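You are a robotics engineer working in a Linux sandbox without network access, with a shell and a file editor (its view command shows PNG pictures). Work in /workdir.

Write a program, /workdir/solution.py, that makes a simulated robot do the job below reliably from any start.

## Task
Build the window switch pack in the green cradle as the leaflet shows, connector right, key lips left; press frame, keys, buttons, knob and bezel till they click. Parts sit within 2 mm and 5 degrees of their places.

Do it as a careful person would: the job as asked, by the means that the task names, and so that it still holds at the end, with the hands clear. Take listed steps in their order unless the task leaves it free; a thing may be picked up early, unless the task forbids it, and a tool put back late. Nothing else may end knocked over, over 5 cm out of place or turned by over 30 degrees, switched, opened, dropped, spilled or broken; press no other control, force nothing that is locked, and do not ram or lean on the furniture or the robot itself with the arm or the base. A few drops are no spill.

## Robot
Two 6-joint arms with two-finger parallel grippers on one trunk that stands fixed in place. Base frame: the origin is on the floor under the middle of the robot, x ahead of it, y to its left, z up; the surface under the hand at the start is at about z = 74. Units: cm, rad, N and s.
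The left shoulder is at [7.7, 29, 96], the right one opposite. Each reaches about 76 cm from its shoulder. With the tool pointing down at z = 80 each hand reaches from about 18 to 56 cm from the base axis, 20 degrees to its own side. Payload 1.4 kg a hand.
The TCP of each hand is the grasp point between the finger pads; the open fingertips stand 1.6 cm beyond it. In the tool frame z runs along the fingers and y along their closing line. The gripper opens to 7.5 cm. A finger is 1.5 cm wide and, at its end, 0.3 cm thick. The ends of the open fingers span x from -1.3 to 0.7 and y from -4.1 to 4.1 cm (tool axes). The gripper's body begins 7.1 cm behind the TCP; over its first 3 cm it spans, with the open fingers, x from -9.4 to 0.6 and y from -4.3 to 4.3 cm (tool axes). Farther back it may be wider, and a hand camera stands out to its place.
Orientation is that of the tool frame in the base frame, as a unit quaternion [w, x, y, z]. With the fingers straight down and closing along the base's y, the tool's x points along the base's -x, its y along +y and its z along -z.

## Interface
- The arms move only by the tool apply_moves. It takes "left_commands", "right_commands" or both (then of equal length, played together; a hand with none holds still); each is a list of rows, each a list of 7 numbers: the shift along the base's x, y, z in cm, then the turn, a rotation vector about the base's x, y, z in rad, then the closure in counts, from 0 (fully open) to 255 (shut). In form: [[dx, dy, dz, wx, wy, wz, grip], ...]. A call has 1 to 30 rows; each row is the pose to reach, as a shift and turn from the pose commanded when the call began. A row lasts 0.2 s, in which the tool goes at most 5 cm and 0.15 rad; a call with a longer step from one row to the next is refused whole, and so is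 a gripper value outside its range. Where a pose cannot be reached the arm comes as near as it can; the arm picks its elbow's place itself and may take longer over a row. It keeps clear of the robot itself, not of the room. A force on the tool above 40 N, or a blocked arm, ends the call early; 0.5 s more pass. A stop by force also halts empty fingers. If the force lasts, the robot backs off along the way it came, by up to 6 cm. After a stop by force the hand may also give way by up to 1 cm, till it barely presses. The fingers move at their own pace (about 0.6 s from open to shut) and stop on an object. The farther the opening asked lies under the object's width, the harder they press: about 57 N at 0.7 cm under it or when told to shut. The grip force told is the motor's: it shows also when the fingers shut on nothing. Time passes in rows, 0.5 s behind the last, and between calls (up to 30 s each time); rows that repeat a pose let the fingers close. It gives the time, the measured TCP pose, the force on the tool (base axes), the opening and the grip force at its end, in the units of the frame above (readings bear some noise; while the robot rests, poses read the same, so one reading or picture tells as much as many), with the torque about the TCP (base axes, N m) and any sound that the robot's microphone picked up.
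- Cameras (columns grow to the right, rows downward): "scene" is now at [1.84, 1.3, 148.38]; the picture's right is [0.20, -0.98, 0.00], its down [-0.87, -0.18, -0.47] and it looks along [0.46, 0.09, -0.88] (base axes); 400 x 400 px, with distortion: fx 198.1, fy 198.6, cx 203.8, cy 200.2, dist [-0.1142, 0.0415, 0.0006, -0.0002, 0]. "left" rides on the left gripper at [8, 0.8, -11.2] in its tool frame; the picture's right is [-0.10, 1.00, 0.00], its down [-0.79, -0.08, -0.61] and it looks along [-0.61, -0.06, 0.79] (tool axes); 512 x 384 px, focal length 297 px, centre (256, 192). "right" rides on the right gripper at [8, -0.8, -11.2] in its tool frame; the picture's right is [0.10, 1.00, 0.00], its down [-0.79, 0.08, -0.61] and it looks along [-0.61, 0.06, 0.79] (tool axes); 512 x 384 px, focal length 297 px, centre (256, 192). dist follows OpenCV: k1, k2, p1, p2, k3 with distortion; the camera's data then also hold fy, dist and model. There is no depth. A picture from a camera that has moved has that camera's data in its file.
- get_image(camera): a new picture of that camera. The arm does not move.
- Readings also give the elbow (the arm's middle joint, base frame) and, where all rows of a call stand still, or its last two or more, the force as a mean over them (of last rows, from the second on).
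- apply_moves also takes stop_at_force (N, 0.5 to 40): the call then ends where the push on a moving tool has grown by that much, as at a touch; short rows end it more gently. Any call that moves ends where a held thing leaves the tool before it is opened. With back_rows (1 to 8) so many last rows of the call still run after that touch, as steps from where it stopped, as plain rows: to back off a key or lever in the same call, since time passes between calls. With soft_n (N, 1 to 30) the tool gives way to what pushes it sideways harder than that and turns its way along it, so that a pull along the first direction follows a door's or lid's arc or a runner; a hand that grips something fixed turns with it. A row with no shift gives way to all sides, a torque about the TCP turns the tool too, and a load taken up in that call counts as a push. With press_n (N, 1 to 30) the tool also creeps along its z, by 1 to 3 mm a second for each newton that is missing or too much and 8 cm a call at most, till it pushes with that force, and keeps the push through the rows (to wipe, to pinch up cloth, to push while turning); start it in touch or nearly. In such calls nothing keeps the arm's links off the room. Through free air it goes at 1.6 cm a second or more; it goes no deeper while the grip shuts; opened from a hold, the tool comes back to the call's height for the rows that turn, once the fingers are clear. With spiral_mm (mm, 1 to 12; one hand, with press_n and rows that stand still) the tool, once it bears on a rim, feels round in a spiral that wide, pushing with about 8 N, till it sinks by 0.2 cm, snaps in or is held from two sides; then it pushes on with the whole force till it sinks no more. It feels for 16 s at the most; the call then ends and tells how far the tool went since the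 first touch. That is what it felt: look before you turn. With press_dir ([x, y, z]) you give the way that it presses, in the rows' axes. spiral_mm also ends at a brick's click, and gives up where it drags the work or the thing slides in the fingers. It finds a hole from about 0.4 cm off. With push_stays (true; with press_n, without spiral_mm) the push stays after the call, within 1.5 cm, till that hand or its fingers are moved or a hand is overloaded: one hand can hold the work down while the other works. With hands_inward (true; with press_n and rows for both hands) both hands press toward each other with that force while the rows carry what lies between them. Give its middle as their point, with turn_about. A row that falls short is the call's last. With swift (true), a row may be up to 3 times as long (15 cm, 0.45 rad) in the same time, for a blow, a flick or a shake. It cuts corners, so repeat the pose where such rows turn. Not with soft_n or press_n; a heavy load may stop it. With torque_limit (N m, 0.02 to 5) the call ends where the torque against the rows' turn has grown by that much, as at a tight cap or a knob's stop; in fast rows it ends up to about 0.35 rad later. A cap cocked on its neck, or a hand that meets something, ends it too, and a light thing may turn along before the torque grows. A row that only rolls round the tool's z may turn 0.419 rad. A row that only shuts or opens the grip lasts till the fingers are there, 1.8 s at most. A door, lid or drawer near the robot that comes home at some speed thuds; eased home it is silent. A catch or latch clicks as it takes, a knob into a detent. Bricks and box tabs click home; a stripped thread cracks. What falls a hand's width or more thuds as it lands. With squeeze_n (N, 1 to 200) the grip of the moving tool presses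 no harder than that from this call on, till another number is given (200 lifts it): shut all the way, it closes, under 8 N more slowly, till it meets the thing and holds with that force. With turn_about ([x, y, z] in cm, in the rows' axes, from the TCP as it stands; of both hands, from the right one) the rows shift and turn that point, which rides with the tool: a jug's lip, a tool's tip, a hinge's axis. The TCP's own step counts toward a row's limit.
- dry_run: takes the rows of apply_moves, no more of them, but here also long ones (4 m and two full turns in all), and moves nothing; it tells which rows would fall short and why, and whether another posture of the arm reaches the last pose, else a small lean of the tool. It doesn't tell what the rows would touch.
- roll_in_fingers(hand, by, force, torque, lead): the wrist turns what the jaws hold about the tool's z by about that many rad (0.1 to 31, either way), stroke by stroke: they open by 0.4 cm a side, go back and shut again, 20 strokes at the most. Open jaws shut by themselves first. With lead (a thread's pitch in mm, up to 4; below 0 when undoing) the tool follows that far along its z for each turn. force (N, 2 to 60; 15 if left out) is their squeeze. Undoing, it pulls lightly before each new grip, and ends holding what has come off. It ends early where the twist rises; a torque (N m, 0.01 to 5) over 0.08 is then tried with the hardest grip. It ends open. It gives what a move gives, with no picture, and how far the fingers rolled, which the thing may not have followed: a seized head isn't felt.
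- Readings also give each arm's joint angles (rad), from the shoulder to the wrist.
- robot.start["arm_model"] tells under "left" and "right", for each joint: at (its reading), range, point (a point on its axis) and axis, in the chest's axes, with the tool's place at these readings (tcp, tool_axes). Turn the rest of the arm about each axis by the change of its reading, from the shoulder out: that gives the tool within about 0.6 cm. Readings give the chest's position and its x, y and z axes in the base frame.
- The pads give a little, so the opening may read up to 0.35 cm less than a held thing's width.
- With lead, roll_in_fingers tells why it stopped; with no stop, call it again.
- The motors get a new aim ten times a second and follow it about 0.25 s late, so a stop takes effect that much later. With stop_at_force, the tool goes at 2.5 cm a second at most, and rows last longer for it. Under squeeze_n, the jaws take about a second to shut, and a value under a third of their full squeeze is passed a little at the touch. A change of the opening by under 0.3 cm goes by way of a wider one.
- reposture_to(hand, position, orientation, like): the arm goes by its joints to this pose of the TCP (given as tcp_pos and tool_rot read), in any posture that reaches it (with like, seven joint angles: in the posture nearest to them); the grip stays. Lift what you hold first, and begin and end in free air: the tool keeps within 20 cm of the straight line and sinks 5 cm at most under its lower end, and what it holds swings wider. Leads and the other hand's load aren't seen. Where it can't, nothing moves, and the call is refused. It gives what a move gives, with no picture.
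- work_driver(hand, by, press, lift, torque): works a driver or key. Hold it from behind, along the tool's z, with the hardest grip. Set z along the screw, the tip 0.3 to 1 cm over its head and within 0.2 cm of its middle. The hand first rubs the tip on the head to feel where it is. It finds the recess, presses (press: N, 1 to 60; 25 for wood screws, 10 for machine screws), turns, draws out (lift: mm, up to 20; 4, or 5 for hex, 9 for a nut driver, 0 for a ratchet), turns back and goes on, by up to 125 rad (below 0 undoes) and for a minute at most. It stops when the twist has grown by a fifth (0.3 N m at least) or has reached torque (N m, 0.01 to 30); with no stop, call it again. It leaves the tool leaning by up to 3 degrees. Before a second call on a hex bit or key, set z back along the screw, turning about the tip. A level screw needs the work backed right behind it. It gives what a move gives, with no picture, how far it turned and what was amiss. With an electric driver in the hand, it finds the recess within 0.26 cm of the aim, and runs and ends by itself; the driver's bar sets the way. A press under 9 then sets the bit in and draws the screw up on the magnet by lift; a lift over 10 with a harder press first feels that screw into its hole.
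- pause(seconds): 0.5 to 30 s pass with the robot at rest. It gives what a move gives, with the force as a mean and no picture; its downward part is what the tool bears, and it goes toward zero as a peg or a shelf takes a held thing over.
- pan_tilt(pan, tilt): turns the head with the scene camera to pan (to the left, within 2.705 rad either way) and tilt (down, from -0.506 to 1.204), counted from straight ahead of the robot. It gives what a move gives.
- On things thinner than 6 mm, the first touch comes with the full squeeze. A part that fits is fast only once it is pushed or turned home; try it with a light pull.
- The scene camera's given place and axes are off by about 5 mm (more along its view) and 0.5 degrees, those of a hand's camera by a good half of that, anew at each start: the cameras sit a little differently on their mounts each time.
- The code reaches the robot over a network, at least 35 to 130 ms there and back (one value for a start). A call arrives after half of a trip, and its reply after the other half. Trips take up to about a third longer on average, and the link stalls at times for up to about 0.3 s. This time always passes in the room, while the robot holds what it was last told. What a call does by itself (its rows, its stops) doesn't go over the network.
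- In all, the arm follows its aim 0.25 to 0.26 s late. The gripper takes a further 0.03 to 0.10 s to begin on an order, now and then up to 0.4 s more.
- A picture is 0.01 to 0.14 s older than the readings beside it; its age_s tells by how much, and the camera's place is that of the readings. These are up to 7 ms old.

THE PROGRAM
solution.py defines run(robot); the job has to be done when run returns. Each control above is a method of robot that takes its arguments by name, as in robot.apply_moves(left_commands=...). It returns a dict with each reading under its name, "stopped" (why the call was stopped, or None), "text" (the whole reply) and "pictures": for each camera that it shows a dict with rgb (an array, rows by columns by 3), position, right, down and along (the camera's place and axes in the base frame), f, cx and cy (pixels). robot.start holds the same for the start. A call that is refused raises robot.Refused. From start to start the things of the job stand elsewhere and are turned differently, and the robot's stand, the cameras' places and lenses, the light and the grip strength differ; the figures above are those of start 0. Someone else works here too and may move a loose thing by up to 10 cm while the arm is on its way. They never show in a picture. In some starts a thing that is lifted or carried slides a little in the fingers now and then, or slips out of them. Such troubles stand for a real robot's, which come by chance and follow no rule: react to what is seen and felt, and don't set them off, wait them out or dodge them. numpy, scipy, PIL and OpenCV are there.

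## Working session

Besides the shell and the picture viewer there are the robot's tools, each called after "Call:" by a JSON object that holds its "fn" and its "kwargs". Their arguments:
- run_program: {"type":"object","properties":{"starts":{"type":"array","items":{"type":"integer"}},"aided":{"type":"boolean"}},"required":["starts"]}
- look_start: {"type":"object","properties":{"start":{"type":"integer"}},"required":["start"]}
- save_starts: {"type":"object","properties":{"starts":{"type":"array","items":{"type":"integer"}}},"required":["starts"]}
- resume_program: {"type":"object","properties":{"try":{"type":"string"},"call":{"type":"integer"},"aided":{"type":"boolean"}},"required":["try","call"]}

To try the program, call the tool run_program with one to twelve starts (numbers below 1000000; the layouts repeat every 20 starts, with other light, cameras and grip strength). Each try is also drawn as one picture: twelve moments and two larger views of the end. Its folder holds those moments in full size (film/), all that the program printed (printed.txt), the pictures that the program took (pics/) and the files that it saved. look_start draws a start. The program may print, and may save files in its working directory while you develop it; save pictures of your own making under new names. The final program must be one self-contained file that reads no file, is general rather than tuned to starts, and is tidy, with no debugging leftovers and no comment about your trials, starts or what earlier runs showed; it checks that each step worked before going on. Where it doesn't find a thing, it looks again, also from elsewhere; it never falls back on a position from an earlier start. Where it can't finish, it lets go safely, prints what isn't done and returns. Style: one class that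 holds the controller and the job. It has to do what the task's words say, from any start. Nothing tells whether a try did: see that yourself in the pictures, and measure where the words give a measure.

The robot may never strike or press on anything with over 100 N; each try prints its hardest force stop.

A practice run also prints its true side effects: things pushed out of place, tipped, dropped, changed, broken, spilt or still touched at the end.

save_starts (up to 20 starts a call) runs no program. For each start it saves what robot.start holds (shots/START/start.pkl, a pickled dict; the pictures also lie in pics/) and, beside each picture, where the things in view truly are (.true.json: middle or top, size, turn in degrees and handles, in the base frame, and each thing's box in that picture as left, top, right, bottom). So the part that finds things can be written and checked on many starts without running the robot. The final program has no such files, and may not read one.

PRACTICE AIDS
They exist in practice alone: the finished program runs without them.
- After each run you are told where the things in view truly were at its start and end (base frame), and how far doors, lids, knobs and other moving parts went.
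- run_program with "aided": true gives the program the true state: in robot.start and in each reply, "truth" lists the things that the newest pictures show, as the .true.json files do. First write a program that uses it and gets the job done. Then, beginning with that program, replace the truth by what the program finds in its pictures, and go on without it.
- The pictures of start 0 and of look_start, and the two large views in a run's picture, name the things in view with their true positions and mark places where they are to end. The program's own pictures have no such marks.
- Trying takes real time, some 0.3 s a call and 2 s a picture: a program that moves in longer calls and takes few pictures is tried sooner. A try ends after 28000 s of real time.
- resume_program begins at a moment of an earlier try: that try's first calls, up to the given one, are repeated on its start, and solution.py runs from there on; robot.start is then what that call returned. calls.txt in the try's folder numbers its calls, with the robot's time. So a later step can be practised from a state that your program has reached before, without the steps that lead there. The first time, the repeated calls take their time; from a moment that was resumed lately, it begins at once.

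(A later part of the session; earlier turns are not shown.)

```bash
cd /workdir/dev; cat src/c_vis.py src/d_find.py
```

```text
# ------------------------------------------------------------------------------------- fitting shapes to pictures

def project(view, points, camera=None):
    """Pixels and depths of points given in the base frame."""
    camera = world(view) if camera is None else camera
    local = (points - camera[:3, 3]) @ camera[:3, :3]
    return local[..., :2] / np.maximum(local[..., 2:], 0.1) * view.focal + view.centre, local[..., 2]


def rays(view, pixels):
    flat = (np.asarray(pixels) - view.centre) / view.focal
    return np.concatenate([flat, np.ones_like(flat[..., :1])], -1) @ world(view)[:3, :3].T


def on_plane(view, pixels, height):
    origin, way = world(view)[:3, 3], rays(view, pixels)
    return origin + way * (height - origin[2]) / np.minimum(way[..., 2:], -1e-3)


def sample(image, pixels):
    grid = np.asarray(pixels, np.float32).reshape(len(pixels), -1, 2)
    values = cv2.remap(image, grid, None, cv2.INTER_LINEAR, borderMode=cv2.BORDER_REPLICATE)
    return values.reshape(pixels.shape[:-1] + image.shape[2:])


def cast(view, things, pixels):
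    """What the pixels should show: depth, colour and the index of the thing (-1 for the mat)."""
    camera, ways = world(view), rays(view, pixels)
    depth, owner = np.full(len(pixels), 1e3), np.full(len(pixels), -1)
    colour = np.tile(np.float32(MAT), (len(pixels), 1))
    u, v = pixels[:, 0].copy(), pixels[:, 1].copy()
    first, last = pixels.min(0), pixels.max(0)
    for index, thing in enumerate(things):
        place = world(thing)
        seen_from = inverse(place) @ camera
        box, ahead = project(view, box_corners(thing.shape), seen_from)
        if ahead.max() < 1 or (box.min(0) > last).any() or (box.max(0) < first).any():
            continue
        for part in thing.shape.solids:
            outline = project(view, part.corners, seen_from)[0]
            (u0, v0), (u1, v1) = outline.min(0), outline.max(0)
            near = np.flatnonzero((u >= u0) & (u <= u1) & (v >= v0) & (v <= v1))
            if not len(near):
                continue
            normals = part.normals @ place[:3, :3].T
            slope = normals @ ways[near].T + 1e-12
            reach = (part.levels - part.normals @ seen_from[:3, 3])[:, None] / slope
            entries = np.where(slope < 0, reach, 0)
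            entry = entries.max(0)
            hit = (entry > 0) & (entry < np.where(slope > 0, reach, 1e3).min(0)) & (entry < depth[near])
            shade = 0.58 + 0.42 * thing.lit * np.maximum(normals[entries[:, hit].argmax(0), 2], -0.4)
            near = near[hit]
            depth[near], owner[near], colour[near] = entry[hit], index, shade[:, None] * part.colour
    return depth, colour, owner


GLARE = 0.22  # pixels by which a bright face looks larger than it is
ACROSS = np.arange(-3.25, 3.3, 0.5)
WINDOW = np.arange(-4, 4.1, 0.5)
SPREAD = np.exp(-0.5 * ((WINDOW[:, None] - ACROSS[1:] + 0.25) / 1.1) ** 2).astype(np.float32) * 0.181


def probes(view, thing, scene, most=260):
    """The visible pieces of a thing's edges, each with the run of colour that is expected across it."""
    place = world(thing)
    mids, spans = thing.shape.mids, thing.shape.spans
    pixel, depth = project(view, moved(place, mids))
    along = project(view, moved(place, mids + spans / 2))[0] - project(view, moved(place, mids - spans / 2))[0]
    normal = unit(along[:, ::-1] * (1, -1))
    keep = np.flatnonzero((depth > 2) & (norm(along) > 1.2) & (sample(view.usable, pixel) > 0.99))
    things = [thing] + [other for other in scene if other is not thing]
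    if len(keep):
        sides = pixel[keep, None] + normal[keep, None] * np.array([-0.1, 0.1])[:, None]
        far, colour, _ = cast(view, things, sides.reshape(-1, 2))
        in_front = np.abs(far.reshape(-1, 2).min(1) - depth[keep]) < 0.006 * depth[keep]
        keep = keep[in_front & (norm(colour[::2] - colour[1::2]) > 22)]
    if not len(keep):
        return None
    keep = keep[np.linspace(0, len(keep) - 1, min(most, len(keep))).astype(int)]
    line = pixel[keep, None] + normal[keep, None] * ACROSS[:, None]
    far, colour, owner = (a.reshape(len(keep), len(ACROSS), *a.shape[1:]) for a in cast(view, things, line.reshape(-1, 2)))
    steps = np.diff(colour, axis=1)
    foreign = np.where(far[:, 1:] < far[:, :-1], owner[:, 1:], owner[:, :-1]) != 0
    foreign[:, len(ACROSS) // 2 - 1] = False
    jump = steps[:, len(ACROSS) // 2 - 1]
    hue_change = norm(unit(colour[:, len(ACROSS) // 2 - 1] + 25) - unit(colour[:, len(ACROSS) // 2] + 25))
    muting = np.float32(np.clip(2.5 * hue_change, 0, 0.55))[:, None, None]
    template = SPREAD @ (steps - muting * steps.mean(2, keepdims=True))
    strength = np.sqrt((template ** 2).sum((1, 2))) + 1e-3
    return Record(view=view, thing=thing, index=keep, points=mids[keep], pixel=pixel[keep], normal=normal[keep],
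                  along=along[keep], jump=jump, muting=muting, template=template / strength[:, None, None], strength=strength,
                  crowding=(norm(steps) * foreign).sum(1) / (norm(jump) + 1))


def match(probe, reach):
    """Looks for each piece of edge within reach pixels across it; notes where it lies and how well it agrees."""
    shifts = np.arange(-reach - 0.5, reach + 0.6, 0.5)
    across = np.arange(len(shifts) + len(WINDOW) + 5) * 0.5 + shifts[0] + WINDOW[0] - 1.5
    grid = (probe.pixel[:, None, None] + probe.normal[:, None, None] * across[:, None]
            + probe.along[:, None, None] * np.linspace(-0.32, 0.32, 5)[:, None, None])
    run = sample(probe.view.image, grid).mean(1)
    run -= probe.muting * run.mean(2, keepdims=True)
    slope = ndimage.gaussian_filter1d(run, 1.2, axis=1, order=1, mode="nearest")[:, 3:-3]
    likeness = np.einsum("nsck,nkc->ns", sliding_window_view(slope, len(WINDOW), axis=1), probe.template)
    support = norm(probe.template)
    support = np.minimum(1, 5 * support / (support.max(1, keepdims=True) + 1e-9))
    energy = np.einsum("nsk,nk->ns", sliding_window_view((slope ** 2).sum(2), len(WINDOW), axis=1), support)
    score = likeness / np.sqrt(energy + (0.15 * probe.strength[:, None]) ** 2 + 6)
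    peak = (likeness[:, 1:-1] >= likeness[:, :-2]) & (likeness[:, 1:-1] > likeness[:, 2:])
    score = np.where(peak, np.clip(score[:, 1:-1], 0, 1), 0)
    best = (score * (1 - 0.25 * (shifts[1:-1] / reach) ** 2)).argmax(1)
    rows = np.arange(len(best))
    before, top, after = (likeness[rows, best + k] for k in range(3))
    probe.shift = shifts[best + 1] + np.clip(0.25 * (after - before) / np.maximum(2 * top - before - after, 1e-6), -0.25, 0.25)
    probe.shift += GLARE * np.tanh(probe.jump.mean(1) / 40)
    probe.score = score[rows, best]
    probe.target = probe.pixel + probe.normal * probe.shift[:, None]
    variance = 0.25 ** 2 + (3.0 / np.maximum(top, 0.1)) ** 2 + (0.8 * probe.crowding) ** 2 + (1 / norm(probe.along)) ** 2
    probe.weight = np.clip((probe.score - 0.4) / 0.35, 0, 1) / variance
    return probe


def slide(probe, reach):
    """Looks for all pieces of edge together, shifted by up to reach pixels in any direction."""
    view = probe.view
    if not hasattr(view, "slopes"):
        soft = cv2.GaussianBlur(view.image, (0, 0), 1.3)
        view.slopes = np.concatenate([cv2.Sobel(soft, -1, 1, 0), cv2.Sobel(soft, -1, 0, 1)], 2) / 8
        view.slopes *= (view.usable / np.sqrt((view.slopes ** 2).sum(2) + 30))[..., None]
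    reach = int(reach)
    padded = np.pad(view.slopes, ((reach, reach), (reach, reach), (0, 0)))
    wanted = (probe.normal[:, :, None] * unit(probe.jump)[:, None]).reshape(-1, 6).astype(np.float32)
    total = np.zeros((2 * reach + 1,) * 2)
    for (u, v), direction in zip(np.round(probe.pixel).astype(int), wanted):
        total += np.maximum(padded[v:v + 2 * reach + 1, u:u + 2 * reach + 1] @ direction, 0) ** 2
    rows, columns = np.mgrid[-reach:reach + 1, -reach:reach + 1]
    best = (total * (1 - 0.1 * (rows ** 2 + columns ** 2) / reach ** 2)).argmax()
    probe.target = probe.pixel + (columns.flat[best], rows.flat[best])
    probe.weight = np.full(len(wanted), 5 / len(wanted))
    return probe


def adjust(measured, free, tolerance):
    """Moves the free nodes so that the edges fall where they were found. Returns the information gained."""
    size = 6 * len(free)
    stiffness = np.concatenate([1 / np.square(item.sigma) for item in free])
    for scale in (4, 2, 1, 1):
        information, pull = np.zeros((size, size)), np.zeros(size)
        for probe in measured:
            camera, points = world(probe.view), moved(world(probe.thing), probe.points)
            pixel, depth = project(probe.view, points)
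            miss = ((probe.target - pixel) * probe.normal).sum(1)
            slope = np.c_[probe.normal * probe.view.focal, -((pixel - probe.view.centre) * probe.normal).sum(1)]
            slope = slope / depth[:, None] @ camera[:3, :3].T
            jacobian = np.zeros((len(miss), size))
            for k, item in enumerate(free):
                sign = among(item, lineage(probe.thing)) - among(item, lineage(probe.view))
                if sign:
                    place = world(item)
                    jacobian[:, 6 * k:6 * k + 3] = sign * slope @ place[:3, :3]
                    jacobian[:, 6 * k + 3:6 * k + 6] = sign * np.cross(points - place[:3, 3], slope) @ place[:3, :3]
            weight = probe.weight / (1 + (miss / (tolerance * scale)) ** 2) ** 2
            information += jacobian.T @ (jacobian * weight[:, None])
            pull += jacobian.T @ (miss * weight)
        drift = np.concatenate([offset(item.prior, item.local) for item in free])
        step = np.linalg.solve(information + np.diag(stiffness), pull - stiffness * drift)
        for item, change in zip(free, step.reshape(-1, 6)):
            item.local = item.local @ pose(change[:3], change[3:])
    return information


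def fit(pairs, free, scene, reaches=(4, 2, 1.5)):
    """Fits the free nodes to the pictures. pairs lists (view, thing); a reach over 6 pixels is searched as a whole.

    The result tells for each pair the share of its edges that were found, and how many there are in view.
    """
    result = Record(share=np.zeros(len(pairs)), count=np.zeros(len(pairs)), information=np.zeros((6 * len(free),) * 2))
    for reach in reaches:
        found = [probes(view, thing, scene) for view, thing in pairs]
        measured = [(slide if reach > 6 else match)(probe, reach) for probe in found if probe]
        if measured and free:
            result.information = adjust(measured, free, 50 if reach > 6 else 0.3 + 0.4 * reach)
    result.found = found
    for k, probe in enumerate(found):
        if probe:
            pixel, depth = project(probe.view, moved(world(probe.thing), probe.points))
            miss = ((probe.target - pixel) * probe.normal).sum(1) / np.hypot(1, 0.04 * probe.view.focal / depth)
            probe.miss = miss
            worth = np.minimum(norm(probe.jump), 90) * np.minimum(norm(probe.along), 5)
            result.share[k] = np.average(np.clip((probe.score - 0.3) / 0.35, 0, 1) * np.exp(-miss ** 4), weights=worth + 1e-6)
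            result.count[k] = len(miss)
    return result


# ---------------------------------------------------------------------------------------------- finding the parts

def mat_coloured(image):
    red, green, blue = (image[..., k] for k in range(3))
    return (blue > 1.45 * red + 5) & (green > red + 0.45 * (blue - red)) & (green < red + 0.88 * (blue - red))


def picture_view(picture, gains=None):
    """A picture as a node at the camera's given place, with its colours scaled so that the mat looks as it should."""
    image = picture["rgb"].astype(np.float32)
    centre = np.array([picture["cx"], picture["cy"]]) - 0.5
    usable = np.zeros(image.shape[:2], np.float32)
    usable[5:-5, 5:-5] = 1
    if picture.get("dist") is not None:
        lens = np.array([[picture["f"], 0, centre[0]], [0, picture["fy"], centre[1]], [0, 0, 1]])
        ideal = np.array([[picture["f"], 0, centre[0]], [0, picture["f"], centre[1]], [0, 0, 1]])
        image = cv2.undistort(image, lens, np.array(picture["dist"], float), None, ideal)
    small = cv2.resize(image, None, fx=0.25, fy=0.25, interpolation=cv2.INTER_AREA)
    mat = small[mat_coloured(small) & (small[..., 2] > 70)]
    if len(mat) > 150:
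        low, high = np.percentile(mat[:, 2], (45, 90))
        gains = np.float32(MAT) / mat[(mat[:, 2] >= low) & (mat[:, 2] <= high)].mean(0)
        gains[0] = np.clip(np.sqrt(gains[0] * gains[1]), 0.9 * gains[1], 1.1 * gains[1])
    elif gains is None:
        gains = np.ones(3, np.float32)
    axes = squared_up(np.array([picture["right"], picture["down"], picture["along"]]).T)
    return node(pose(picture["position"], axes), image=image * gains, soft=cv2.GaussianBlur(image * gains, (0, 0), 0.7),
                gains=gains, focal=picture["f"], centre=centre, usable=usable)


def silhouettes(view, things, grow=0):
    mask = np.zeros(view.image.shape[:2], np.uint8)
    for thing in things:
        seen_from = inverse(world(thing)) @ world(view)
        for part in thing.shape.solids:
            pixels, depth = project(view, part.corners, seen_from)
            if depth.min() > 0.5:
                cv2.fillConvexPoly(mask, cv2.convexHull(np.round(pixels).astype(np.int32)), 1)
    return cv2.dilate(mask, np.ones((2 * grow + 1,) * 2, np.uint8)) > 0


def shadowed(view, centres, radii, things=()):
    """The pixels that spheres or large things cover."""
    rows, columns = view.image.shape[:2]
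    pixels = np.stack(np.meshgrid(np.arange(1.5, columns, 4), np.arange(1.5, rows, 4)), -1)
    sights = centres - world(view)[:3, 3]
    covered = (unit(rays(view, pixels)) @ sights.T > np.sqrt(np.maximum(norm(sights) ** 2 - radii ** 2, 0))).any(2)
    covered |= cast(view, things, pixels.reshape(-1, 2))[2].reshape(covered.shape) >= 0
    return np.kron(covered, np.ones((4, 4), bool))



def tones(colours):
    """Sorts colours into classes that light and shade do not change: mat, orange, red, green, blue, light, dark."""
    red, green, blue = (colours[..., k] for k in range(3))
    hue = np.argmax([mat_coloured(colours) & (blue > 62),
                     (red > 1.35 * blue + 10) & (red > 1.15 * green) & (green - blue > 0.2 * (red - blue)),
                     (red > 1.3 * green + 10) & (red > 1.2 * blue),
                     (green > 1.2 * red + 8) & (green > 1.1 * blue),
                     (blue > 1.25 * green + 12) & (blue > 1.45 * red + 5) & (blue > 62),
                     np.ones(red.shape, bool)], 0)
    result = np.eye(6, 7, dtype=np.float32)[hue]
    result[..., 6] = result[..., 5] * np.clip((155 - colours.mean(-1)) / 85, 0, 1)
    result[..., 5] -= result[..., 6]
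    return result


def agreement(seen, usable, doubt, models, weights):
    """For each shift of each model over the seen tones: the weighted sum of how well they agree, less the doubt."""
    image = np.concatenate([seen, (1 - doubt - (seen ** 2).sum(-1) / 2)[..., None], seen[..., :1] ** 0], -1) * usable[..., None]
    kernel = np.concatenate([models, models[..., :1] ** 0, -(models ** 2).sum(-1, keepdims=True) / 2], -1) * weights[..., None]
    size = [fft.next_fast_len(n, True) for n in image.shape[-3:-1]]
    spectra = [fft.rfft2(np.moveaxis(layers, -1, -3).astype(np.float32), size) for layers in (image, kernel)]
    sums = fft.irfft2(np.einsum("...kij,...kij->...ij", spectra[0], spectra[1].conj()), size)
    return sums[..., :image.shape[-3] - kernel.shape[-3] + 1, :image.shape[-2] - kernel.shape[-2] + 1]


@functools.cache
def top_view(kind, step):
    """The tones of a shape from above, the same both ways round, and their weights; a strip of mat counts a little."""
    half = np.ceil((np.maximum(SHAPES[kind].high, -SHAPES[kind].low)[:2] + 0.8) / step).astype(int)
    columns, rows = np.meshgrid(*(np.arange(-3 * n - 1, 3 * n + 2) for n in half))
    view = node(pose((0, 0, 300), (np.pi, 0, 0)), focal=900 / step, centre=np.zeros(2))
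    colour = cast(view, [node(np.eye(4), shape=SHAPES[kind])], np.c_[columns.ravel(), -rows.ravel()])[1]
    model = tones(colour).reshape(2 * half[1] + 1, 3, -1, 3, 7).mean((1, 3))
    model = (model + model[::-1, ::-1]) / 2
    weights = model @ (0.5, 1, 1, 3, 1, 1, 1)
    return model, weights / weights.sum()


def flat_candidates(view, kinds, centre, radius, hidden, most=3, step=0.5):
    """Likely places and headings of large flat things, from the picture laid flat on the table."""
    line = np.arange(-radius, radius + step, step)
    grid = np.stack([*np.meshgrid(line, line), np.zeros((len(line),) * 2)], -1)
    sheets = [pose((*centre[:2], TABLE + 1.2), (0, 0, yaw)) for yaw in np.radians(np.arange(0, 180, 7.5))]
    source = cv2.GaussianBlur(np.dstack([tones(view.soft), view.usable * ~hidden]), (0, 0), view.focal / 250)
    projections = (project(view, moved(sheet, grid)) for sheet in sheets)
    flat = np.array([sample(source, pixels) * (depth > 1)[..., None] for pixels, depth in projections])
    found = []
    for kind in kinds:
        model, weights = top_view(kind, step)
        scores = agreement(flat[..., :7], flat[..., 7], 0.55, model, weights)
        peaks = np.argwhere((scores == ndimage.maximum_filter(scores, (3, 9, 17))) & (scores > 0.05))
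        places = []
        for k, row, column in peaks[np.argsort(-scores[tuple(peaks.T)])]:
            place = sheets[k] @ pose(grid[row + len(model) // 2, column + model.shape[1] // 2])
            if len(places) < most and all(norm(place[:2, 3] - other[:2, 3]) > 3.5 for other in places):
                places.append(place)
        found += [(kind, place) for place in places]
    return found


def surroundings(view, bench, hidden):
    """The mat's extent in the bench's frame, and the leaflet and the walls as things to keep clear of."""
    across, away = np.arange(-60, 60, 0.5), np.arange(-40, 64, 0.5)
    grid = np.stack([*np.meshgrid(across, away), np.zeros((len(away), len(across)))], -1)
    pixels = project(view, moved(world(bench), grid))[0]
    colours = sample(view.soft * (view.usable * ~hidden)[..., None], pixels)
    mat = ndimage.binary_opening(mat_coloured(colours) & (colours[..., 2] > 70), np.ones((3, 3)))
    labels = ndimage.label(ndimage.binary_dilation(mat, iterations=4))[0]
    mat &= labels == np.bincount(labels[mat]).argmax()
    low, high = np.percentile(grid[mat][:, :2], (0.3, 99.7), axis=0)
    walls = [block(high[0] + 1, high[0] + 30, -90, 90, -1, 90, MAT), block(-90, 90, high[1] + 6, high[1] + 30, -1, 90, MAT)]
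    things = [node(np.eye(4), bench, shape_of([wall], 50)) for wall in walls]

    paper = (colours.min(-1) > 95) & (colours[..., 0] > 0.85 * colours[..., 2]) & (grid[..., 1] > 8)
    beyond = ndimage.uniform_filter1d(paper * 1.0, 30, axis=0, origin=-15)
    foot = paper & ~np.roll(paper, 1, 0) & np.roll(mat, 3, 0) & (beyond > 0.3)
    x, y = grid[foot & (grid[..., 1] < high[1] - 3)][:, :2].T
    lines = [(slope, level) for slope in np.arange(-0.3, 0.3, 0.015) for level in np.arange(40, 8, -0.25)]
    slope, level = max(lines, key=lambda line: np.exp(-((y - line[0] * x - line[1]) / 0.6) ** 2).sum())
    rows, columns = np.searchsorted(away, level + slope * across) + np.arange(1, 5)[:, None], np.arange(len(across))
    strip = (paper[rows, columns].any(0) * 1.0 - mat[rows[-1], columns]) * (across > low[0]) * (across < high[0])
    middle = across[np.convolve(strip, np.ones(84), "same").argmax()]
    stand = pose((middle, level + slope * middle, 0), (0, 0, np.arctan(slope))) @ pose(turn=(-0.5, 0, 0))
    return np.array([low, high]), [node(stand, bench, SHAPES["leaflet"])] + things


def resting(kind, turn, middle):
    """Pose of a part that is turned so and lies on a surface, with its middle over the given point of it."""
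    corners = box_corners(SHAPES[kind]) @ turn.T
    return pose(np.array(middle) - (*corners.mean(0)[:2], corners[:, 2].min()), turn)


def leeway(local, shift, turn, rise=0.012, lean=0.004):
    """Sigma, in a thing's own axes, for a thing that may shift and turn on the surface that it lies on."""
    upright = np.abs(local[2, :3]) > 0.7
    return np.r_[np.where(upright, rise, shift), np.where(upright, turn, lean)]


def surprises(view, scene):
    """For each pixel, how far (0 to 1) its tone is from what the known things and the mat would show there."""
    rows, columns = view.image.shape[:2]
    pixels = np.stack(np.meshgrid(np.arange(0.5, columns, 2), np.arange(0.5, rows, 2)), -1)
    expected = tones(cast(view, scene, pixels.reshape(-1, 2))[1]).reshape(rows // 2, -1, 7).repeat(2, 0).repeat(2, 1)
    seen = tones(view.soft)
    misses = [((seen - np.roll(expected, shift, (0, 1))) ** 2).sum(2) / 2 for shift in itertools.product((-2, 0, 2), repeat=2)]
    return np.min(misses, 0) * (1 - seen[..., 0]) * view.usable


def colour_patches(view, surprise):
    """Unexplained patches of the picture in the colours of small parts: the kinds each may be, its pixel, its radius."""
    seen, patches = tones(view.soft), []
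    kinds_by_tone = [["pusher"], ["red button"], ["green button"], ["blue button"], ["silver key", "black key", "knob"]]
    for kinds, tone in zip(kinds_by_tone, [*cv2.split(seen[..., 1:5]), seen[..., 5] + seen[..., 6]]):
        mask = cv2.morphologyEx((tone * surprise > 0.3).astype(np.uint8), cv2.MORPH_CLOSE, np.ones((3, 3)))
        thickness = cv2.GaussianBlur(cv2.distanceTransform(mask, cv2.DIST_L2, 3), (0, 0), 1)
        for _ in range(40):
            radius, pixel = cv2.minMaxLoc(thickness)[1::2]
            if radius < 1.6:
                break
            patches.append((kinds, np.array(pixel, float), radius))
            cv2.circle(thickness, pixel, int(1.9 * radius + 2), 0, -1)
    return patches


def colour_fits(view, surprise, things, middle, slack=0):
    """For each of some guesses at one spot: how much more of the picture it explains than the known scene (cm2), the
    share of its pixels that have the right tone, and the level shift, of up to slack mm across the sight, that is best.
    """
    camera = world(view)
    sight = middle - camera[:3, 3]
    right = unit(np.cross(camera[:3, 1], sight))
    lens = node(pose(camera[:3, 3], np.array([right, np.cross(unit(sight), right), unit(sight)]).T),
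                focal=10 * norm(sight), centre=np.zeros(2))
    half = int(5 * max(norm(thing.shape.high - thing.shape.low) for thing in things)) + 2
    line = np.arange(-half - slack, half + slack + 1.0)
    grid = np.stack(np.meshgrid(line, line), -1)
    pixels = project(view, camera[:3, 3] + rays(lens, grid))[0]
    seen, usable = tones(sample(view.soft, pixels)), sample(view.usable, pixels)
    casts = [cast(lens, [thing], grid[slack:len(line) - slack, slack:len(line) - slack].reshape(-1, 2)) for thing in things]
    inside = np.array([owner == 0 for _, _, owner in casts], np.float32).reshape(len(things), 2 * half + 1, -1)
    models = tones(np.array([colour for _, colour, _ in casts])).reshape(*inside.shape, 7)
    results = []
    for gains, model, mask in zip(agreement(seen, usable, 0.8 - 0.6 * sample(surprise, pixels), models, inside), models, inside):
        row, column = np.unravel_index(gains.argmax(), gains.shape)
        window = np.s_[row:row + len(mask), column:column + len(mask)]
        right_tone = np.average(1 - ((seen[window] - model) ** 2).sum(2) / 2, weights=mask * usable[window] + 1e-9)
        way = rays(lens, np.array([column - slack, row - slack], float))
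        results.append((gains[row, column] / 100, right_tone, way * sight[2] / way[2] - sight))
    return results
```

```bash
cd /workdir/dev; cat src/e_kin.py src/f_move.py
```

```text
# ------------------------------------------------------------------------------------------------------ kinematics

TURNING = [0, 1, 3, 4, 5, 6]
STRETCHED = np.array([0, 0, np.pi / 2, 0, np.pi / 2, 0])
STIFFNESS = np.array([8000.0, 8000, 8000, 1000, 1000, 1000])  # N cm per rad
FRICTION = np.array([50, 65, 70, 9, 9, 10.5])  # N cm, without load
DRAG = np.array([[0, -5, -6, 0, 0, 0], [0, -1, -1, 0, 0, 0]]) / 1000  # rad more than that, forth and back
BACKLASH = np.array([2.9, 1.2, 0.4, 0.9, 1.1, 1.1]) / 1000
FLEX = np.array([0, 0.5, 0, 7, 4, 0]) / 1000  # rad per N m, unseen by the motors


def chain(links, joints):
    """Pose of the tool, and a point and the axis of each joint."""
    place, points, axes = np.eye(4), np.empty((6, 3)), np.empty((6, 3))
    for k, (point, axis, angle) in enumerate(zip(links.points, links.axes, joints - links.at)):
        points[k], axes[k] = moved(place, point), place[:3, :3] @ axis
        turn = rotation(axis * angle)
        place = place @ pose(point - turn @ point, turn)
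    return place @ links.tool, points, axes


def jacobian(links, joints, point):
    _, points, axes = chain(links, joints)
    return np.vstack([np.cross(axes, point - points).T, axes.T])


def arm_links(model, chest):
    """The arm's description, with the lengths that its closed inverse needs."""
    links = Record(at=np.array(model["at"])[TURNING], points=np.array(model["point"])[TURNING] + chest,
                   axes=unit(np.array(model["axis"])[TURNING]), limits=np.array(model["range"])[TURNING],
                   tool=pose(np.array(model["tcp"]) + chest, squared_up(np.array(model["tool_axes"]).T)))
    tool, points, axes = chain(links, STRETCHED)
    forearm = points[3] - points[2]
    links.base = np.array([*points[0, :2], points[1, 2]])
    links.signs = np.sign([axes[0, 2], axes[4, 2], axes[5, 0]])
    links.shoulder, links.upper = points[1, 0] - points[0, 0], points[2, 2] - points[1, 2]
    links.fore, links.crook = norm(forearm), np.arctan2(forearm[2], forearm[0])
    links.wrist = points[4, 0] - points[3, 0]
    links.pivot = moved(inverse(tool), (points[4, 0], points[3, 1], points[3, 2]))
    return links


def solve_joints(links, tools):
    """Joint angles for one tool pose or many, and how far (rad) they stay from the limits; negative if out of reach."""
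    pivot = tools[..., :3, :3] @ links.pivot + tools[..., :3, 3] - links.base
    azimuth = np.arctan2(pivot[..., 1], pivot[..., 0])
    cos, sin = np.cos(azimuth)[..., None], np.sin(azimuth)[..., None]
    outward, sideways = cos * tools[..., 0, :3] + sin * tools[..., 1, :3], cos * tools[..., 1, :3] - sin * tools[..., 0, :3]
    dip = np.arctan2(-tools[..., 2, 2], outward[..., 2])
    hinge = np.sin(dip)[..., None] * outward + np.cos(dip)[..., None] * tools[..., 2, :3]
    ahead = norm(pivot[..., :2]) - links.shoulder - links.wrist * np.cos(dip)
    above = pivot[..., 2] + links.wrist * np.sin(dip)
    stretch = (ahead ** 2 + above ** 2 - links.upper ** 2 - links.fore ** 2) / (2 * links.upper * links.fore)
    bend = np.arccos(np.clip(stretch, -1, 1))
    lean = np.arctan2(ahead, above) - np.arctan2(links.fore * np.sin(bend), links.upper + links.fore * np.cos(bend))
    joints = np.stack([links.signs[0] * azimuth, lean, bend + links.crook, dip + np.pi / 2 - lean - bend - links.crook,
                       np.pi / 2 + links.signs[1] * np.arcsin(np.clip(sideways[..., 2], -1, 1)),
                       links.signs[2] * np.arctan2(hinge[..., 1], -hinge[..., 0])], -1)
    slack = np.minimum(joints - links.limits[:, 0], links.limits[:, 1] - joints).min(-1)
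    return joints, np.minimum(slack, bend - 0.2 - np.maximum(stretch - 1, 0))


def weight_torques(links, joints):
    """Rough torque (N m) that the arm's own weight puts on each joint."""
    tool, points, axes = chain(links, joints)
    torques = np.zeros(6)
    for carriers, mass, centre in ((2, 1.3, points[2]), (3, 0.9, points[3]), (4, 0.5, moved(tool, links.pivot)),
                                   (6, 0.8, moved(tool, (-4, 0, -10)))):
        lever = centre - points[:carriers]
        torques[:carriers] += 0.0981 * mass * (axes[:carriers, 1] * lever[:, 0] - axes[:carriers, 0] * lever[:, 1])
    return torques


def tool_turn(yaw, pitch):
    """Fingers down, the camera looking along yaw, then the fingertips swung forward by pitch."""
    ahead, side = (np.stack([np.cos(angle), np.sin(angle), 0 * angle], -1) for angle in (yaw, yaw + np.pi / 2))
    cos, sin, up = np.cos(pitch)[..., None], np.sin(pitch)[..., None], np.array([0, 0, 1])
    return np.stack([-cos * ahead - sin * up, side, sin * ahead - cos * up], -1)



def arm_spheres(links, tools, joints):
    """Centres and radii of spheres that cover the arm and its hand."""
    azimuth, lean, dip = links.signs[0] * joints[..., 0], joints[..., 1:2], joints[..., 1:4].sum(-1, keepdims=True) - np.pi / 2
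    outward, up = np.stack([np.cos(azimuth), np.sin(azimuth), 0 * azimuth], -1), np.array([0, 0, 1])
    elbow = links.base + (links.shoulder + links.upper * np.sin(lean)) * outward + links.upper * np.cos(lean) * up
    wrist = carried(tools, links.pivot[None])[..., 0, :] - links.wrist * (np.cos(dip) * outward - np.sin(dip) * up)
    forearm = elbow[..., None, :] + np.linspace(0, 1, 6)[:, None] * (wrist - elbow)[..., None, :]
    upper_arm = links.base + np.linspace(0, 0.75, 4)[:, None] * (elbow - links.base)[..., None, :]
    centres = np.concatenate([carried(tools, HAND_SPHERES[:, :3]), forearm, upper_arm], -2)
    return centres, np.r_[HAND_SPHERES[:, 3], [5.0] * 10]


def finger_points(gap):
    """Points on the outside of both fingers and on the lowest edges of the palm and the camera, in the tool frame."""
    return np.vstack([(FINGER_SKIN + (0, gap / 2, 0)) * (1, side, 1) for side in BOTH] + [KNUCKLES])


def distance_to(things, points):
    """Distance from each point to the nearest of the things, never too large; negative inside."""
    nearest = np.full(points.shape[:-1], 99.0)
    for thing in things:
        low, high, local = thing.shape.low, thing.shape.high, moved(inverse(world(thing)), points)
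        beyond = np.abs(local - (low + high) / 2) - (high - low) / 2
        distance = np.array(norm(np.maximum(beyond, 0)) + np.minimum(beyond.max(-1), 0))
        near = distance < 1.5
        if near.any():
            to_solids = [(local[near] @ part.normals.T - part.levels).max(-1) for part in thing.shape.solids]
            distance[near] = np.maximum(distance[near], np.min(to_solids, 0))
        nearest = np.minimum(nearest, distance)
    return nearest


def eased(length):
    """Fractions of a way in steps of at most 1 / length, with a gentle start and end."""
    speeds = np.r_[0.5, np.ones(int(max(length - 0.35, 0))), 0.6, 0.25] if length > 0.4 else np.array([0.7, 0.3])
    return np.cumsum(speeds) / speeds.sum()


def line_between(start, end, step):
    change = offset(start, end)
    return np.array([start @ pose(change[:3] * part, change[3:] * part)
                     for part in eased(max(norm(change[:3]) / step, norm(change[3:]) / 0.12))])


# ----------------------------------------------------------------------------------------------------------- grips

@functools.cache
def grips_on(kind):
    """The ways to hold a part: tool poses in its frame, widths, costs, and whether it can be built in so."""
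    grips = []
    for rank, (places, facings, width, top, bites) in enumerate(HANDLES[kind.split()[-1]]):
        for x, facing, bite, pitch in itertools.product(places, np.radians(facings), bites, np.radians(np.arange(-30, 51, 5))):
            turn = tool_turn(facing, pitch)
            tip = turn @ (0.3 * np.clip(pitch / 0.45, -1, 1), 0, FINGER_END - 0.35)
            lowest = FINGER_END * np.cos(pitch) + FINGER_HALF * abs(np.sin(pitch))
            cost = (bites[0] - bite) * (2 + 12 * abs(pitch)) + 0.04 * abs(x) + 0.8 * (rank > 1)
            grips.append((pose((x - tip[0], -tip[1], top - bite + lowest), turn), width, cost, rank == 0))
    if kind not in LONG:
        low, high = SHAPES[kind].low, SHAPES[kind].high
        for side, pitch in itertools.product([rotation((0, 0, yaw)) for yaw in np.radians(ALL_ROUND)] + [ON_SIDE, ON_SIDE.T],
                                             np.radians(np.arange(4, 360, 15))):
            turn = side @ tool_turn(0, pitch)
            room = ((high - low) / 2 - FINGER_HALF * np.abs(turn[:, 0])) / np.abs(turn[:, 2]).clip(0.01)
            depth = min(0.4, room[np.abs(turn[:, 2]) > 0.6].min())
            grips.append((pose((low + high) / 2 + turn[:, 2] * (depth - FINGER_END), turn), abs(turn[:, 1] @ (high - low)),
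                          0.2 + 0.4 * ("key" in kind and abs(turn[1, 1]) < 0.5), False))
    return Record(**dict(zip(("tools", "widths", "costs", "final"), map(np.array, zip(*grips)))))


# --------------------------------------------------------------------------------------------------------- the job

OPEN = 7.5
NARROW = 0.6
CRUISE = TABLE + 5.5
REGRIP = 1.2  # the cost of putting a part down and taking it anew
HAND_SIGMA = np.array([0.06, 0.06, 0.06, 0.003, 0.003, 0.003])  # how far a calibrated hand strays from its readings


class Setback(Exception):
    """A step did not work out; the job looks again and tries anew."""


class SwitchPackBuilder:
    """Drives both arms by what the cameras show, and builds the pack."""

    def __init__(self, robot):
        self.robot = robot
        self.snaps = self.pops = 0
        self.arms = []
        for name in ("left", "right"):
            links = arm_links(robot.start["arm_model"][name], np.round(robot.start["chest position"]))
            self.arms.append(Record(name=name, links=links, opening=OPEN, held=None, adrift=True, gains=None,
                                    zero=np.zeros(6), stand_error=np.zeros(5), stand=np.eye(4), trim=np.eye(4),
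                                    lead=np.zeros(6), drag=DRAG.copy(), moves=np.zeros((2, 6)), views=[]))
        self.note(robot.start)
        for arm in self.arms:
            camera = picture_view(robot.start["pictures"][arm.name]).local
            arm.mount = node(inverse(chain(arm.links, arm.joints)[0]) @ camera, sigma=[0.25, 0.25, 0.4] + [0.003] * 3)
            arm.aim = arm.joints
        self.bench = self.cradle = self.mat = self.doubt = self.clutter = self.promise = self.bare = None
        self.room = [node(np.eye(4), shape=SHAPES["chest"])]
        self.things, self.built, self.sightings, self.failures = [], [], [], []
        self.random = np.random.default_rng(0)

    # ------------------------------------------------------------------------------------------------------ moving

    def other(self, arm):
        return self.arms[arm is self.arms[0]]

    def note(self, reply):
        """Takes in the readings. The joint angles are rounded, so they are trimmed to the finer position."""
        self.reply = reply
        self.snaps += reply.get("heard", "").count("snap")
        self.pops += reply.get("heard", "").count("pop")
        for arm in self.arms:
            joints, tcp = np.array(reply[arm.name + "_joint angles"])[TURNING], np.array(reply[arm.name + "_tcp_pos"])
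            lever = jacobian(arm.links, joints, tcp)[:3]
            miss = tcp - chain(arm.links, joints)[0][:3, 3]
            arm.joints = joints + lever.T @ np.linalg.solve(lever @ lever.T + 100 * np.eye(3), miss)
            arm.gap = reply[arm.name + "_finger_gap"]

    def tool(self, arm):
        """Where the hand truly is, as far as is known."""
        joints = arm.joints + arm.zero + FLEX * weight_torques(arm.links, arm.joints) - BACKLASH * arm.lead
        return arm.stand @ chain(arm.links, joints)[0] @ arm.trim

    def readings_for(self, arm, tool):
        joints = self.reach(arm, tool @ inverse(arm.trim))[0]
        return joints - FLEX * weight_torques(arm.links, joints)

    def reach(self, arm, tools):
        """Joint angles for true tool poses, how far they stay from their limits, and the elbow's bend."""
        joints, slack = solve_joints(arm.links, inverse(arm.stand) @ tools)
        joints = joints - arm.zero
        limits = np.minimum(joints - arm.links.limits[:, 0], arm.links.limits[:, 1] - joints).min(-1)
        return joints, np.where(slack > -0.1, limits, -1), joints[..., 2] - arm.links.crook

    def friction(self, arm, joints):
        """How far each joint trails its aim."""
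        return (FRICTION + 15 * np.abs(weight_torques(arm.links, joints))) / STIFFNESS

    def send(self, arm, aims):
        """Sends aims for the joints, one a row, with more rows between them where a step would be too long."""
        def steps(a, b):
            step = offset(chain(arm.links, a)[0], chain(arm.links, b)[0])
            stops = np.linspace(a, b, int(max(norm(step[:3]) / 4.9, norm(step[3:]) / 0.147)) + 2)
            return [b] if len(stops) == 2 else [aim for pair in itertools.pairwise(stops) for aim in steps(*pair)]

        lowest = np.maximum(arm.links.limits[:, 0] + 0.01, np.where(np.arange(6) == 2, arm.links.crook + 0.15, -9))
        aims = [arm.aim, *np.clip(aims, lowest, arm.links.limits[:, 1] - 0.01)]
        aims = [aim for pair in itertools.pairwise(aims) for aim in steps(*pair)]
        for batch in np.array_split(aims, (len(aims) + 29) // 30):
            start, *goals = (chain(arm.links, aim)[0] for aim in [arm.aim, *batch])
            rows = [[*map(float, goal[:3, 3] - start[:3, 3]), *map(float, rotvec(goal[:3, :3] @ start[:3, :3].T)),
                     round(255 * (1 - arm.opening / OPEN))] for goal in goals]
            self.note(self.robot.apply_moves(**{arm.name + "_commands": rows}))
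            arm.aim = batch[-1]
            if self.reply["stopped"] or any("out of reach" in key for key in self.reply):
                arm.aim, arm.adrift = arm.joints, True
                raise Setback(f"the {arm.name} arm stopped short: {self.reply['stopped'] or 'out of reach'}")

    def anchor(self, arm):
        """Rows count from the last aim; this sets that aim to a known pose."""
        joints, tool = arm.joints, chain(arm.links, arm.joints)[0]
        turn = rotvec(tool[:3, :3])
        quaternion = [np.cos(norm(turn) / 2), *unit(turn) * np.sin(norm(turn) / 2)]
        self.note(self.robot.reposture_to(hand=arm.name, position=tool[:3, 3].tolist(), orientation=[*map(float, quaternion)],
                                          like=self.reply[arm.name + "_joint angles"]))
        arm.aim, arm.adrift = joints, False

    def follow(self, arm, tools, rest=1):
        """Leads the hand through true poses in free air. Each joint is aimed ahead by what its friction holds it back;
        what it still falls short by tunes the next moves.
        """
        aims, last, lead, run = [], arm.joints - BACKLASH * arm.lead, arm.lead, np.zeros(6)
        for tool in tools:
            joints = self.readings_for(arm, tool)
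            lead = np.clip(lead + (joints - last) / 0.002, -1, 1)
            aims.append(joints + lead * (BACKLASH + self.friction(arm, joints) + np.where(lead > 0, *arm.drag)))
            last, run = joints, run * (run * (joints - last) > 0) + joints - last
        self.send(arm, aims + aims[-1:] * rest)
        telling = np.array([run > 0.02, run < -0.02]) & (not arm.adrift)
        arm.lead, arm.moves = lead, arm.moves + telling
        short = np.clip((last + BACKLASH * lead - arm.joints) * lead, -0.01, 0.01)
        arm.drag += telling * short / np.minimum(arm.moves + 2, 10)

    def glide(self, arm, target, step=0.45):
        """A slow straight move."""
        self.follow(arm, line_between(self.tool(arm), target, step))

    def best_route(self, arm, target):
        """The lowest route that is within reach and keeps clear of the room and of the other arm."""
        def trouble(tools):
            margins = [self.clearance(arm, tools) - 1, self.separation(arm, tools), 20 * self.reach(arm, tools)[1]]
            return -np.minimum(margins, 0).min(1).sum()

        routes = [self.route(arm, target, CRUISE + extra) for extra in (0, 6, 14)]
        return routes[np.argmin([trouble(route) + 0.2 * k for k, route in enumerate(routes)])]

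    def is_clear(self, arm, route):
        """Whether a route keeps off the other arm, or at least comes no nearer to it."""
        separation = self.separation(arm, route)
        return separation.min() > min(separation[0] - 0.7, 0)

    def nudge(self, arm, steps):
        """Turns single joints by a few mrad with a short pulse, while friction holds the others."""
        way, friction = np.sign(steps), self.friction(arm, arm.joints)
        lead = np.where(way != 0, 0.8 * way, np.clip(arm.lead, -0.8, 0.8))
        steps = steps + BACKLASH * (lead - arm.lead)
        hold = arm.joints + lead * friction * (0.6, 0, 0, 0.25, 0.6, 0.6)
        pulse = arm.joints + way * (friction + (np.abs(steps) - (0.0008, 0, 0, 0.0027, 0.0005, 0.0003)) / 0.42)
        self.send(arm, [hold, np.where(way != 0, pulse, hold), hold + steps])
        arm.lead = lead

    def settle(self, arm, target, point, measure, tries=8):
        """Nudges the light joints until the hand is at the target; returns what is left, as a share of what is allowed.

        measure turns the shift of the point (tool frame) and the turn of the hand into such shares.
        """
        scatter, light = np.array([1.5, 0, 0, 2.5, 1.7, 1.7]) / 1000, [0, 3, 4, 5]
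        choices = [list(some) for count in range(1, 5) for some in itertools.combinations(light, count)]
        for left in range(tries, -1, -1):
            tool = self.tool(arm)
            miss = measure @ np.r_[moved(target, point) - moved(tool, point), rotvec(target[:3, :3] @ tool[:3, :3].T)]
            if norm(miss) < 1 or not left:
                break
            lever = measure @ jacobian(arm.links, arm.joints, moved(tool, point))
            best, steps = 0.95 * miss @ miss, np.zeros(6)
            for some in choices:
                part = lever[:, some]
                turns = np.clip(np.linalg.solve(part.T @ part + 600 * np.eye(len(some)), part.T @ miss), -0.018, 0.018)
                cost = norm(miss - part @ turns) ** 2 + 0.15 * ((part * scatter[some]) ** 2).sum() + 600 * turns @ turns
                if cost < best:
                    best, steps = cost, np.eye(6)[:, some] @ turns
            if not steps.any():
                break
            self.nudge(arm, steps)
        return norm(miss)

    def clearance(self, arm, tools):
        """How far the arm and its hand stay from the room, for each tool pose."""
        centres, radii = self.outline(arm, tools)
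        return (distance_to(self.room, centres) - radii).min(-1)

    def separation(self, arm, tools, rise=0):
        """How much farther than needed the arm stays from the other one (risen by so much), for each tool pose."""
        centres, radii = self.outline(arm, tools)
        others, other_radii = self.outline(self.other(arm), raised(self.tool(self.other(arm)), rise))
        return ((norm(centres[..., None, :] - others) - 1.25 * other_radii).min(-1) - 1.25 * radii).min(-1) - 2

    def outline(self, arm, tools):
        centres, radii = arm_spheres(arm.links, tools, solve_joints(arm.links, tools)[0])
        half = max(arm.opening, arm.gap) / 2
        fingers = np.array([(x, side * half, z) for side in BOTH for x, z in ((-0.3, 0.6), (-1.4, -1.8), (-2.6, -4.4))])
        return np.concatenate([centres, carried(tools, fingers)], -2), np.r_[radii, [0.9, 1.8, 2.6] * 2]

    def route(self, arm, target, height):
        """Poses from where the hand is: up to the height, across, and down to the target."""
        points = finger_points(max(arm.opening, arm.gap))
        if arm.held:
            points = np.vstack([points, moved(arm.held.local, box_corners(arm.held.shape))])

        def lifted(tool):
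            return raised(tool, max(0, height - moved(tool, points)[:, 2].min()))

        start = self.tool(arm)
        first, last = lifted(start), lifted(target)
        ends = solve_joints(arm.links, np.array([first, last]))[0]
        turns = [chain(arm.links, ends[0] + (ends[1] - ends[0]) * part)[0] for part in np.linspace(0, 1, 6)]
        length = max(norm(last[:3, 3] - first[:3, 3]) / 4.2, sum(norm(offset(a, b)[3:]) for a, b in zip(turns, turns[1:])) / 0.125)
        across = []
        for part in eased(length):
            swung = chain(arm.links, ends[0] + (ends[1] - ends[0]) * part)[0]
            straight = lifted(pose(first[:3, 3] + (last[:3, 3] - first[:3, 3]) * part, swung[:3, :3]))
            across.append(straight if solve_joints(arm.links, straight)[1] > 0.05 else lifted(swung))
        up = list(line_between(start, first, 2.5)) if first[2, 3] > start[2, 3] + 0.3 else []
        down = list(line_between(last, target, 1.5)) if last[2, 3] > target[2, 3] else []
        return np.array(up + across + down)

    def travel(self, arm, target, insist=False):
        """Takes the hand to a pose through free air; the other arm makes way if need be."""
        if arm.adrift:
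            if self.tool(arm)[2, 3] < CRUISE + 2:
                self.lift_off(arm, CRUISE + 3 - self.tool(arm)[2, 3])
            self.anchor(arm)
        if not insist and not self.is_clear(arm, np.array([*self.best_route(arm, target), raised(target, -2.5)])):
            self.withdraw(self.other(arm))
        self.follow(arm, self.best_route(arm, target), 2)

    def withdraw(self, arm):
        """Folds the arm back in front of its shoulder."""
        folded = pose(arm.links.base + (21, 0, 5), tool_turn(0, 0.1))
        if norm(folded[:3, 3] - self.tool(arm)[:3, 3]) > 3:
            self.travel(arm, folded, insist=True)

    def vantages(self, arm, point, distance, pixel, count=5000):
        """Tool poses within reach from which the hand's camera shows a point at about that distance and pixel.

        With them come the directions from the point to the camera, and a cost for straying and for a long way.
        """
        radial = point - arm.links.base
        turns = tool_turn(np.arctan2(radial[1], radial[0]) + self.random.normal(0, 1, count), self.random.uniform(-0.4, 1.4, count))
        stray = self.random.normal(0, 1, (count, 3))
        sights = unit(np.c_[pixel + stray[:, :2] * (30, 22) - (256, 192), np.full(count, 297)]) * distance * np.exp(0.18 * stray[:, 2:])
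        tools = np.tile(np.eye(4), (count, 1, 1))
        tools[:, :3, :3], tools[:, :3, 3] = turns, point - np.einsum("nij,nj->ni", turns, moved(arm.mount.local, sights))
        joints, slack, bend = self.reach(arm, tools)
        lowest = np.minimum(tools[:, 2, 3] - 2, (carried(tools, HAND_SPHERES[:, :3])[..., 2] - HAND_SPHERES[:, 3]).min(1))
        good = np.flatnonzero((slack > 0.1) & (bend > 0.45) & (lowest > CRUISE))
        good = good[self.clearance(arm, tools[good]) > 2.5]
        cost = stray ** 2 @ (0.08, 0.08, 0.25) + 0.4 * np.abs(joints - arm.joints).max(1) + 0.3 * np.abs(joints[:, 5])
        return tools[good], unit(carried(tools[good], arm.mount.local[None, :3, 3])[:, 0] - point), cost[good]
```

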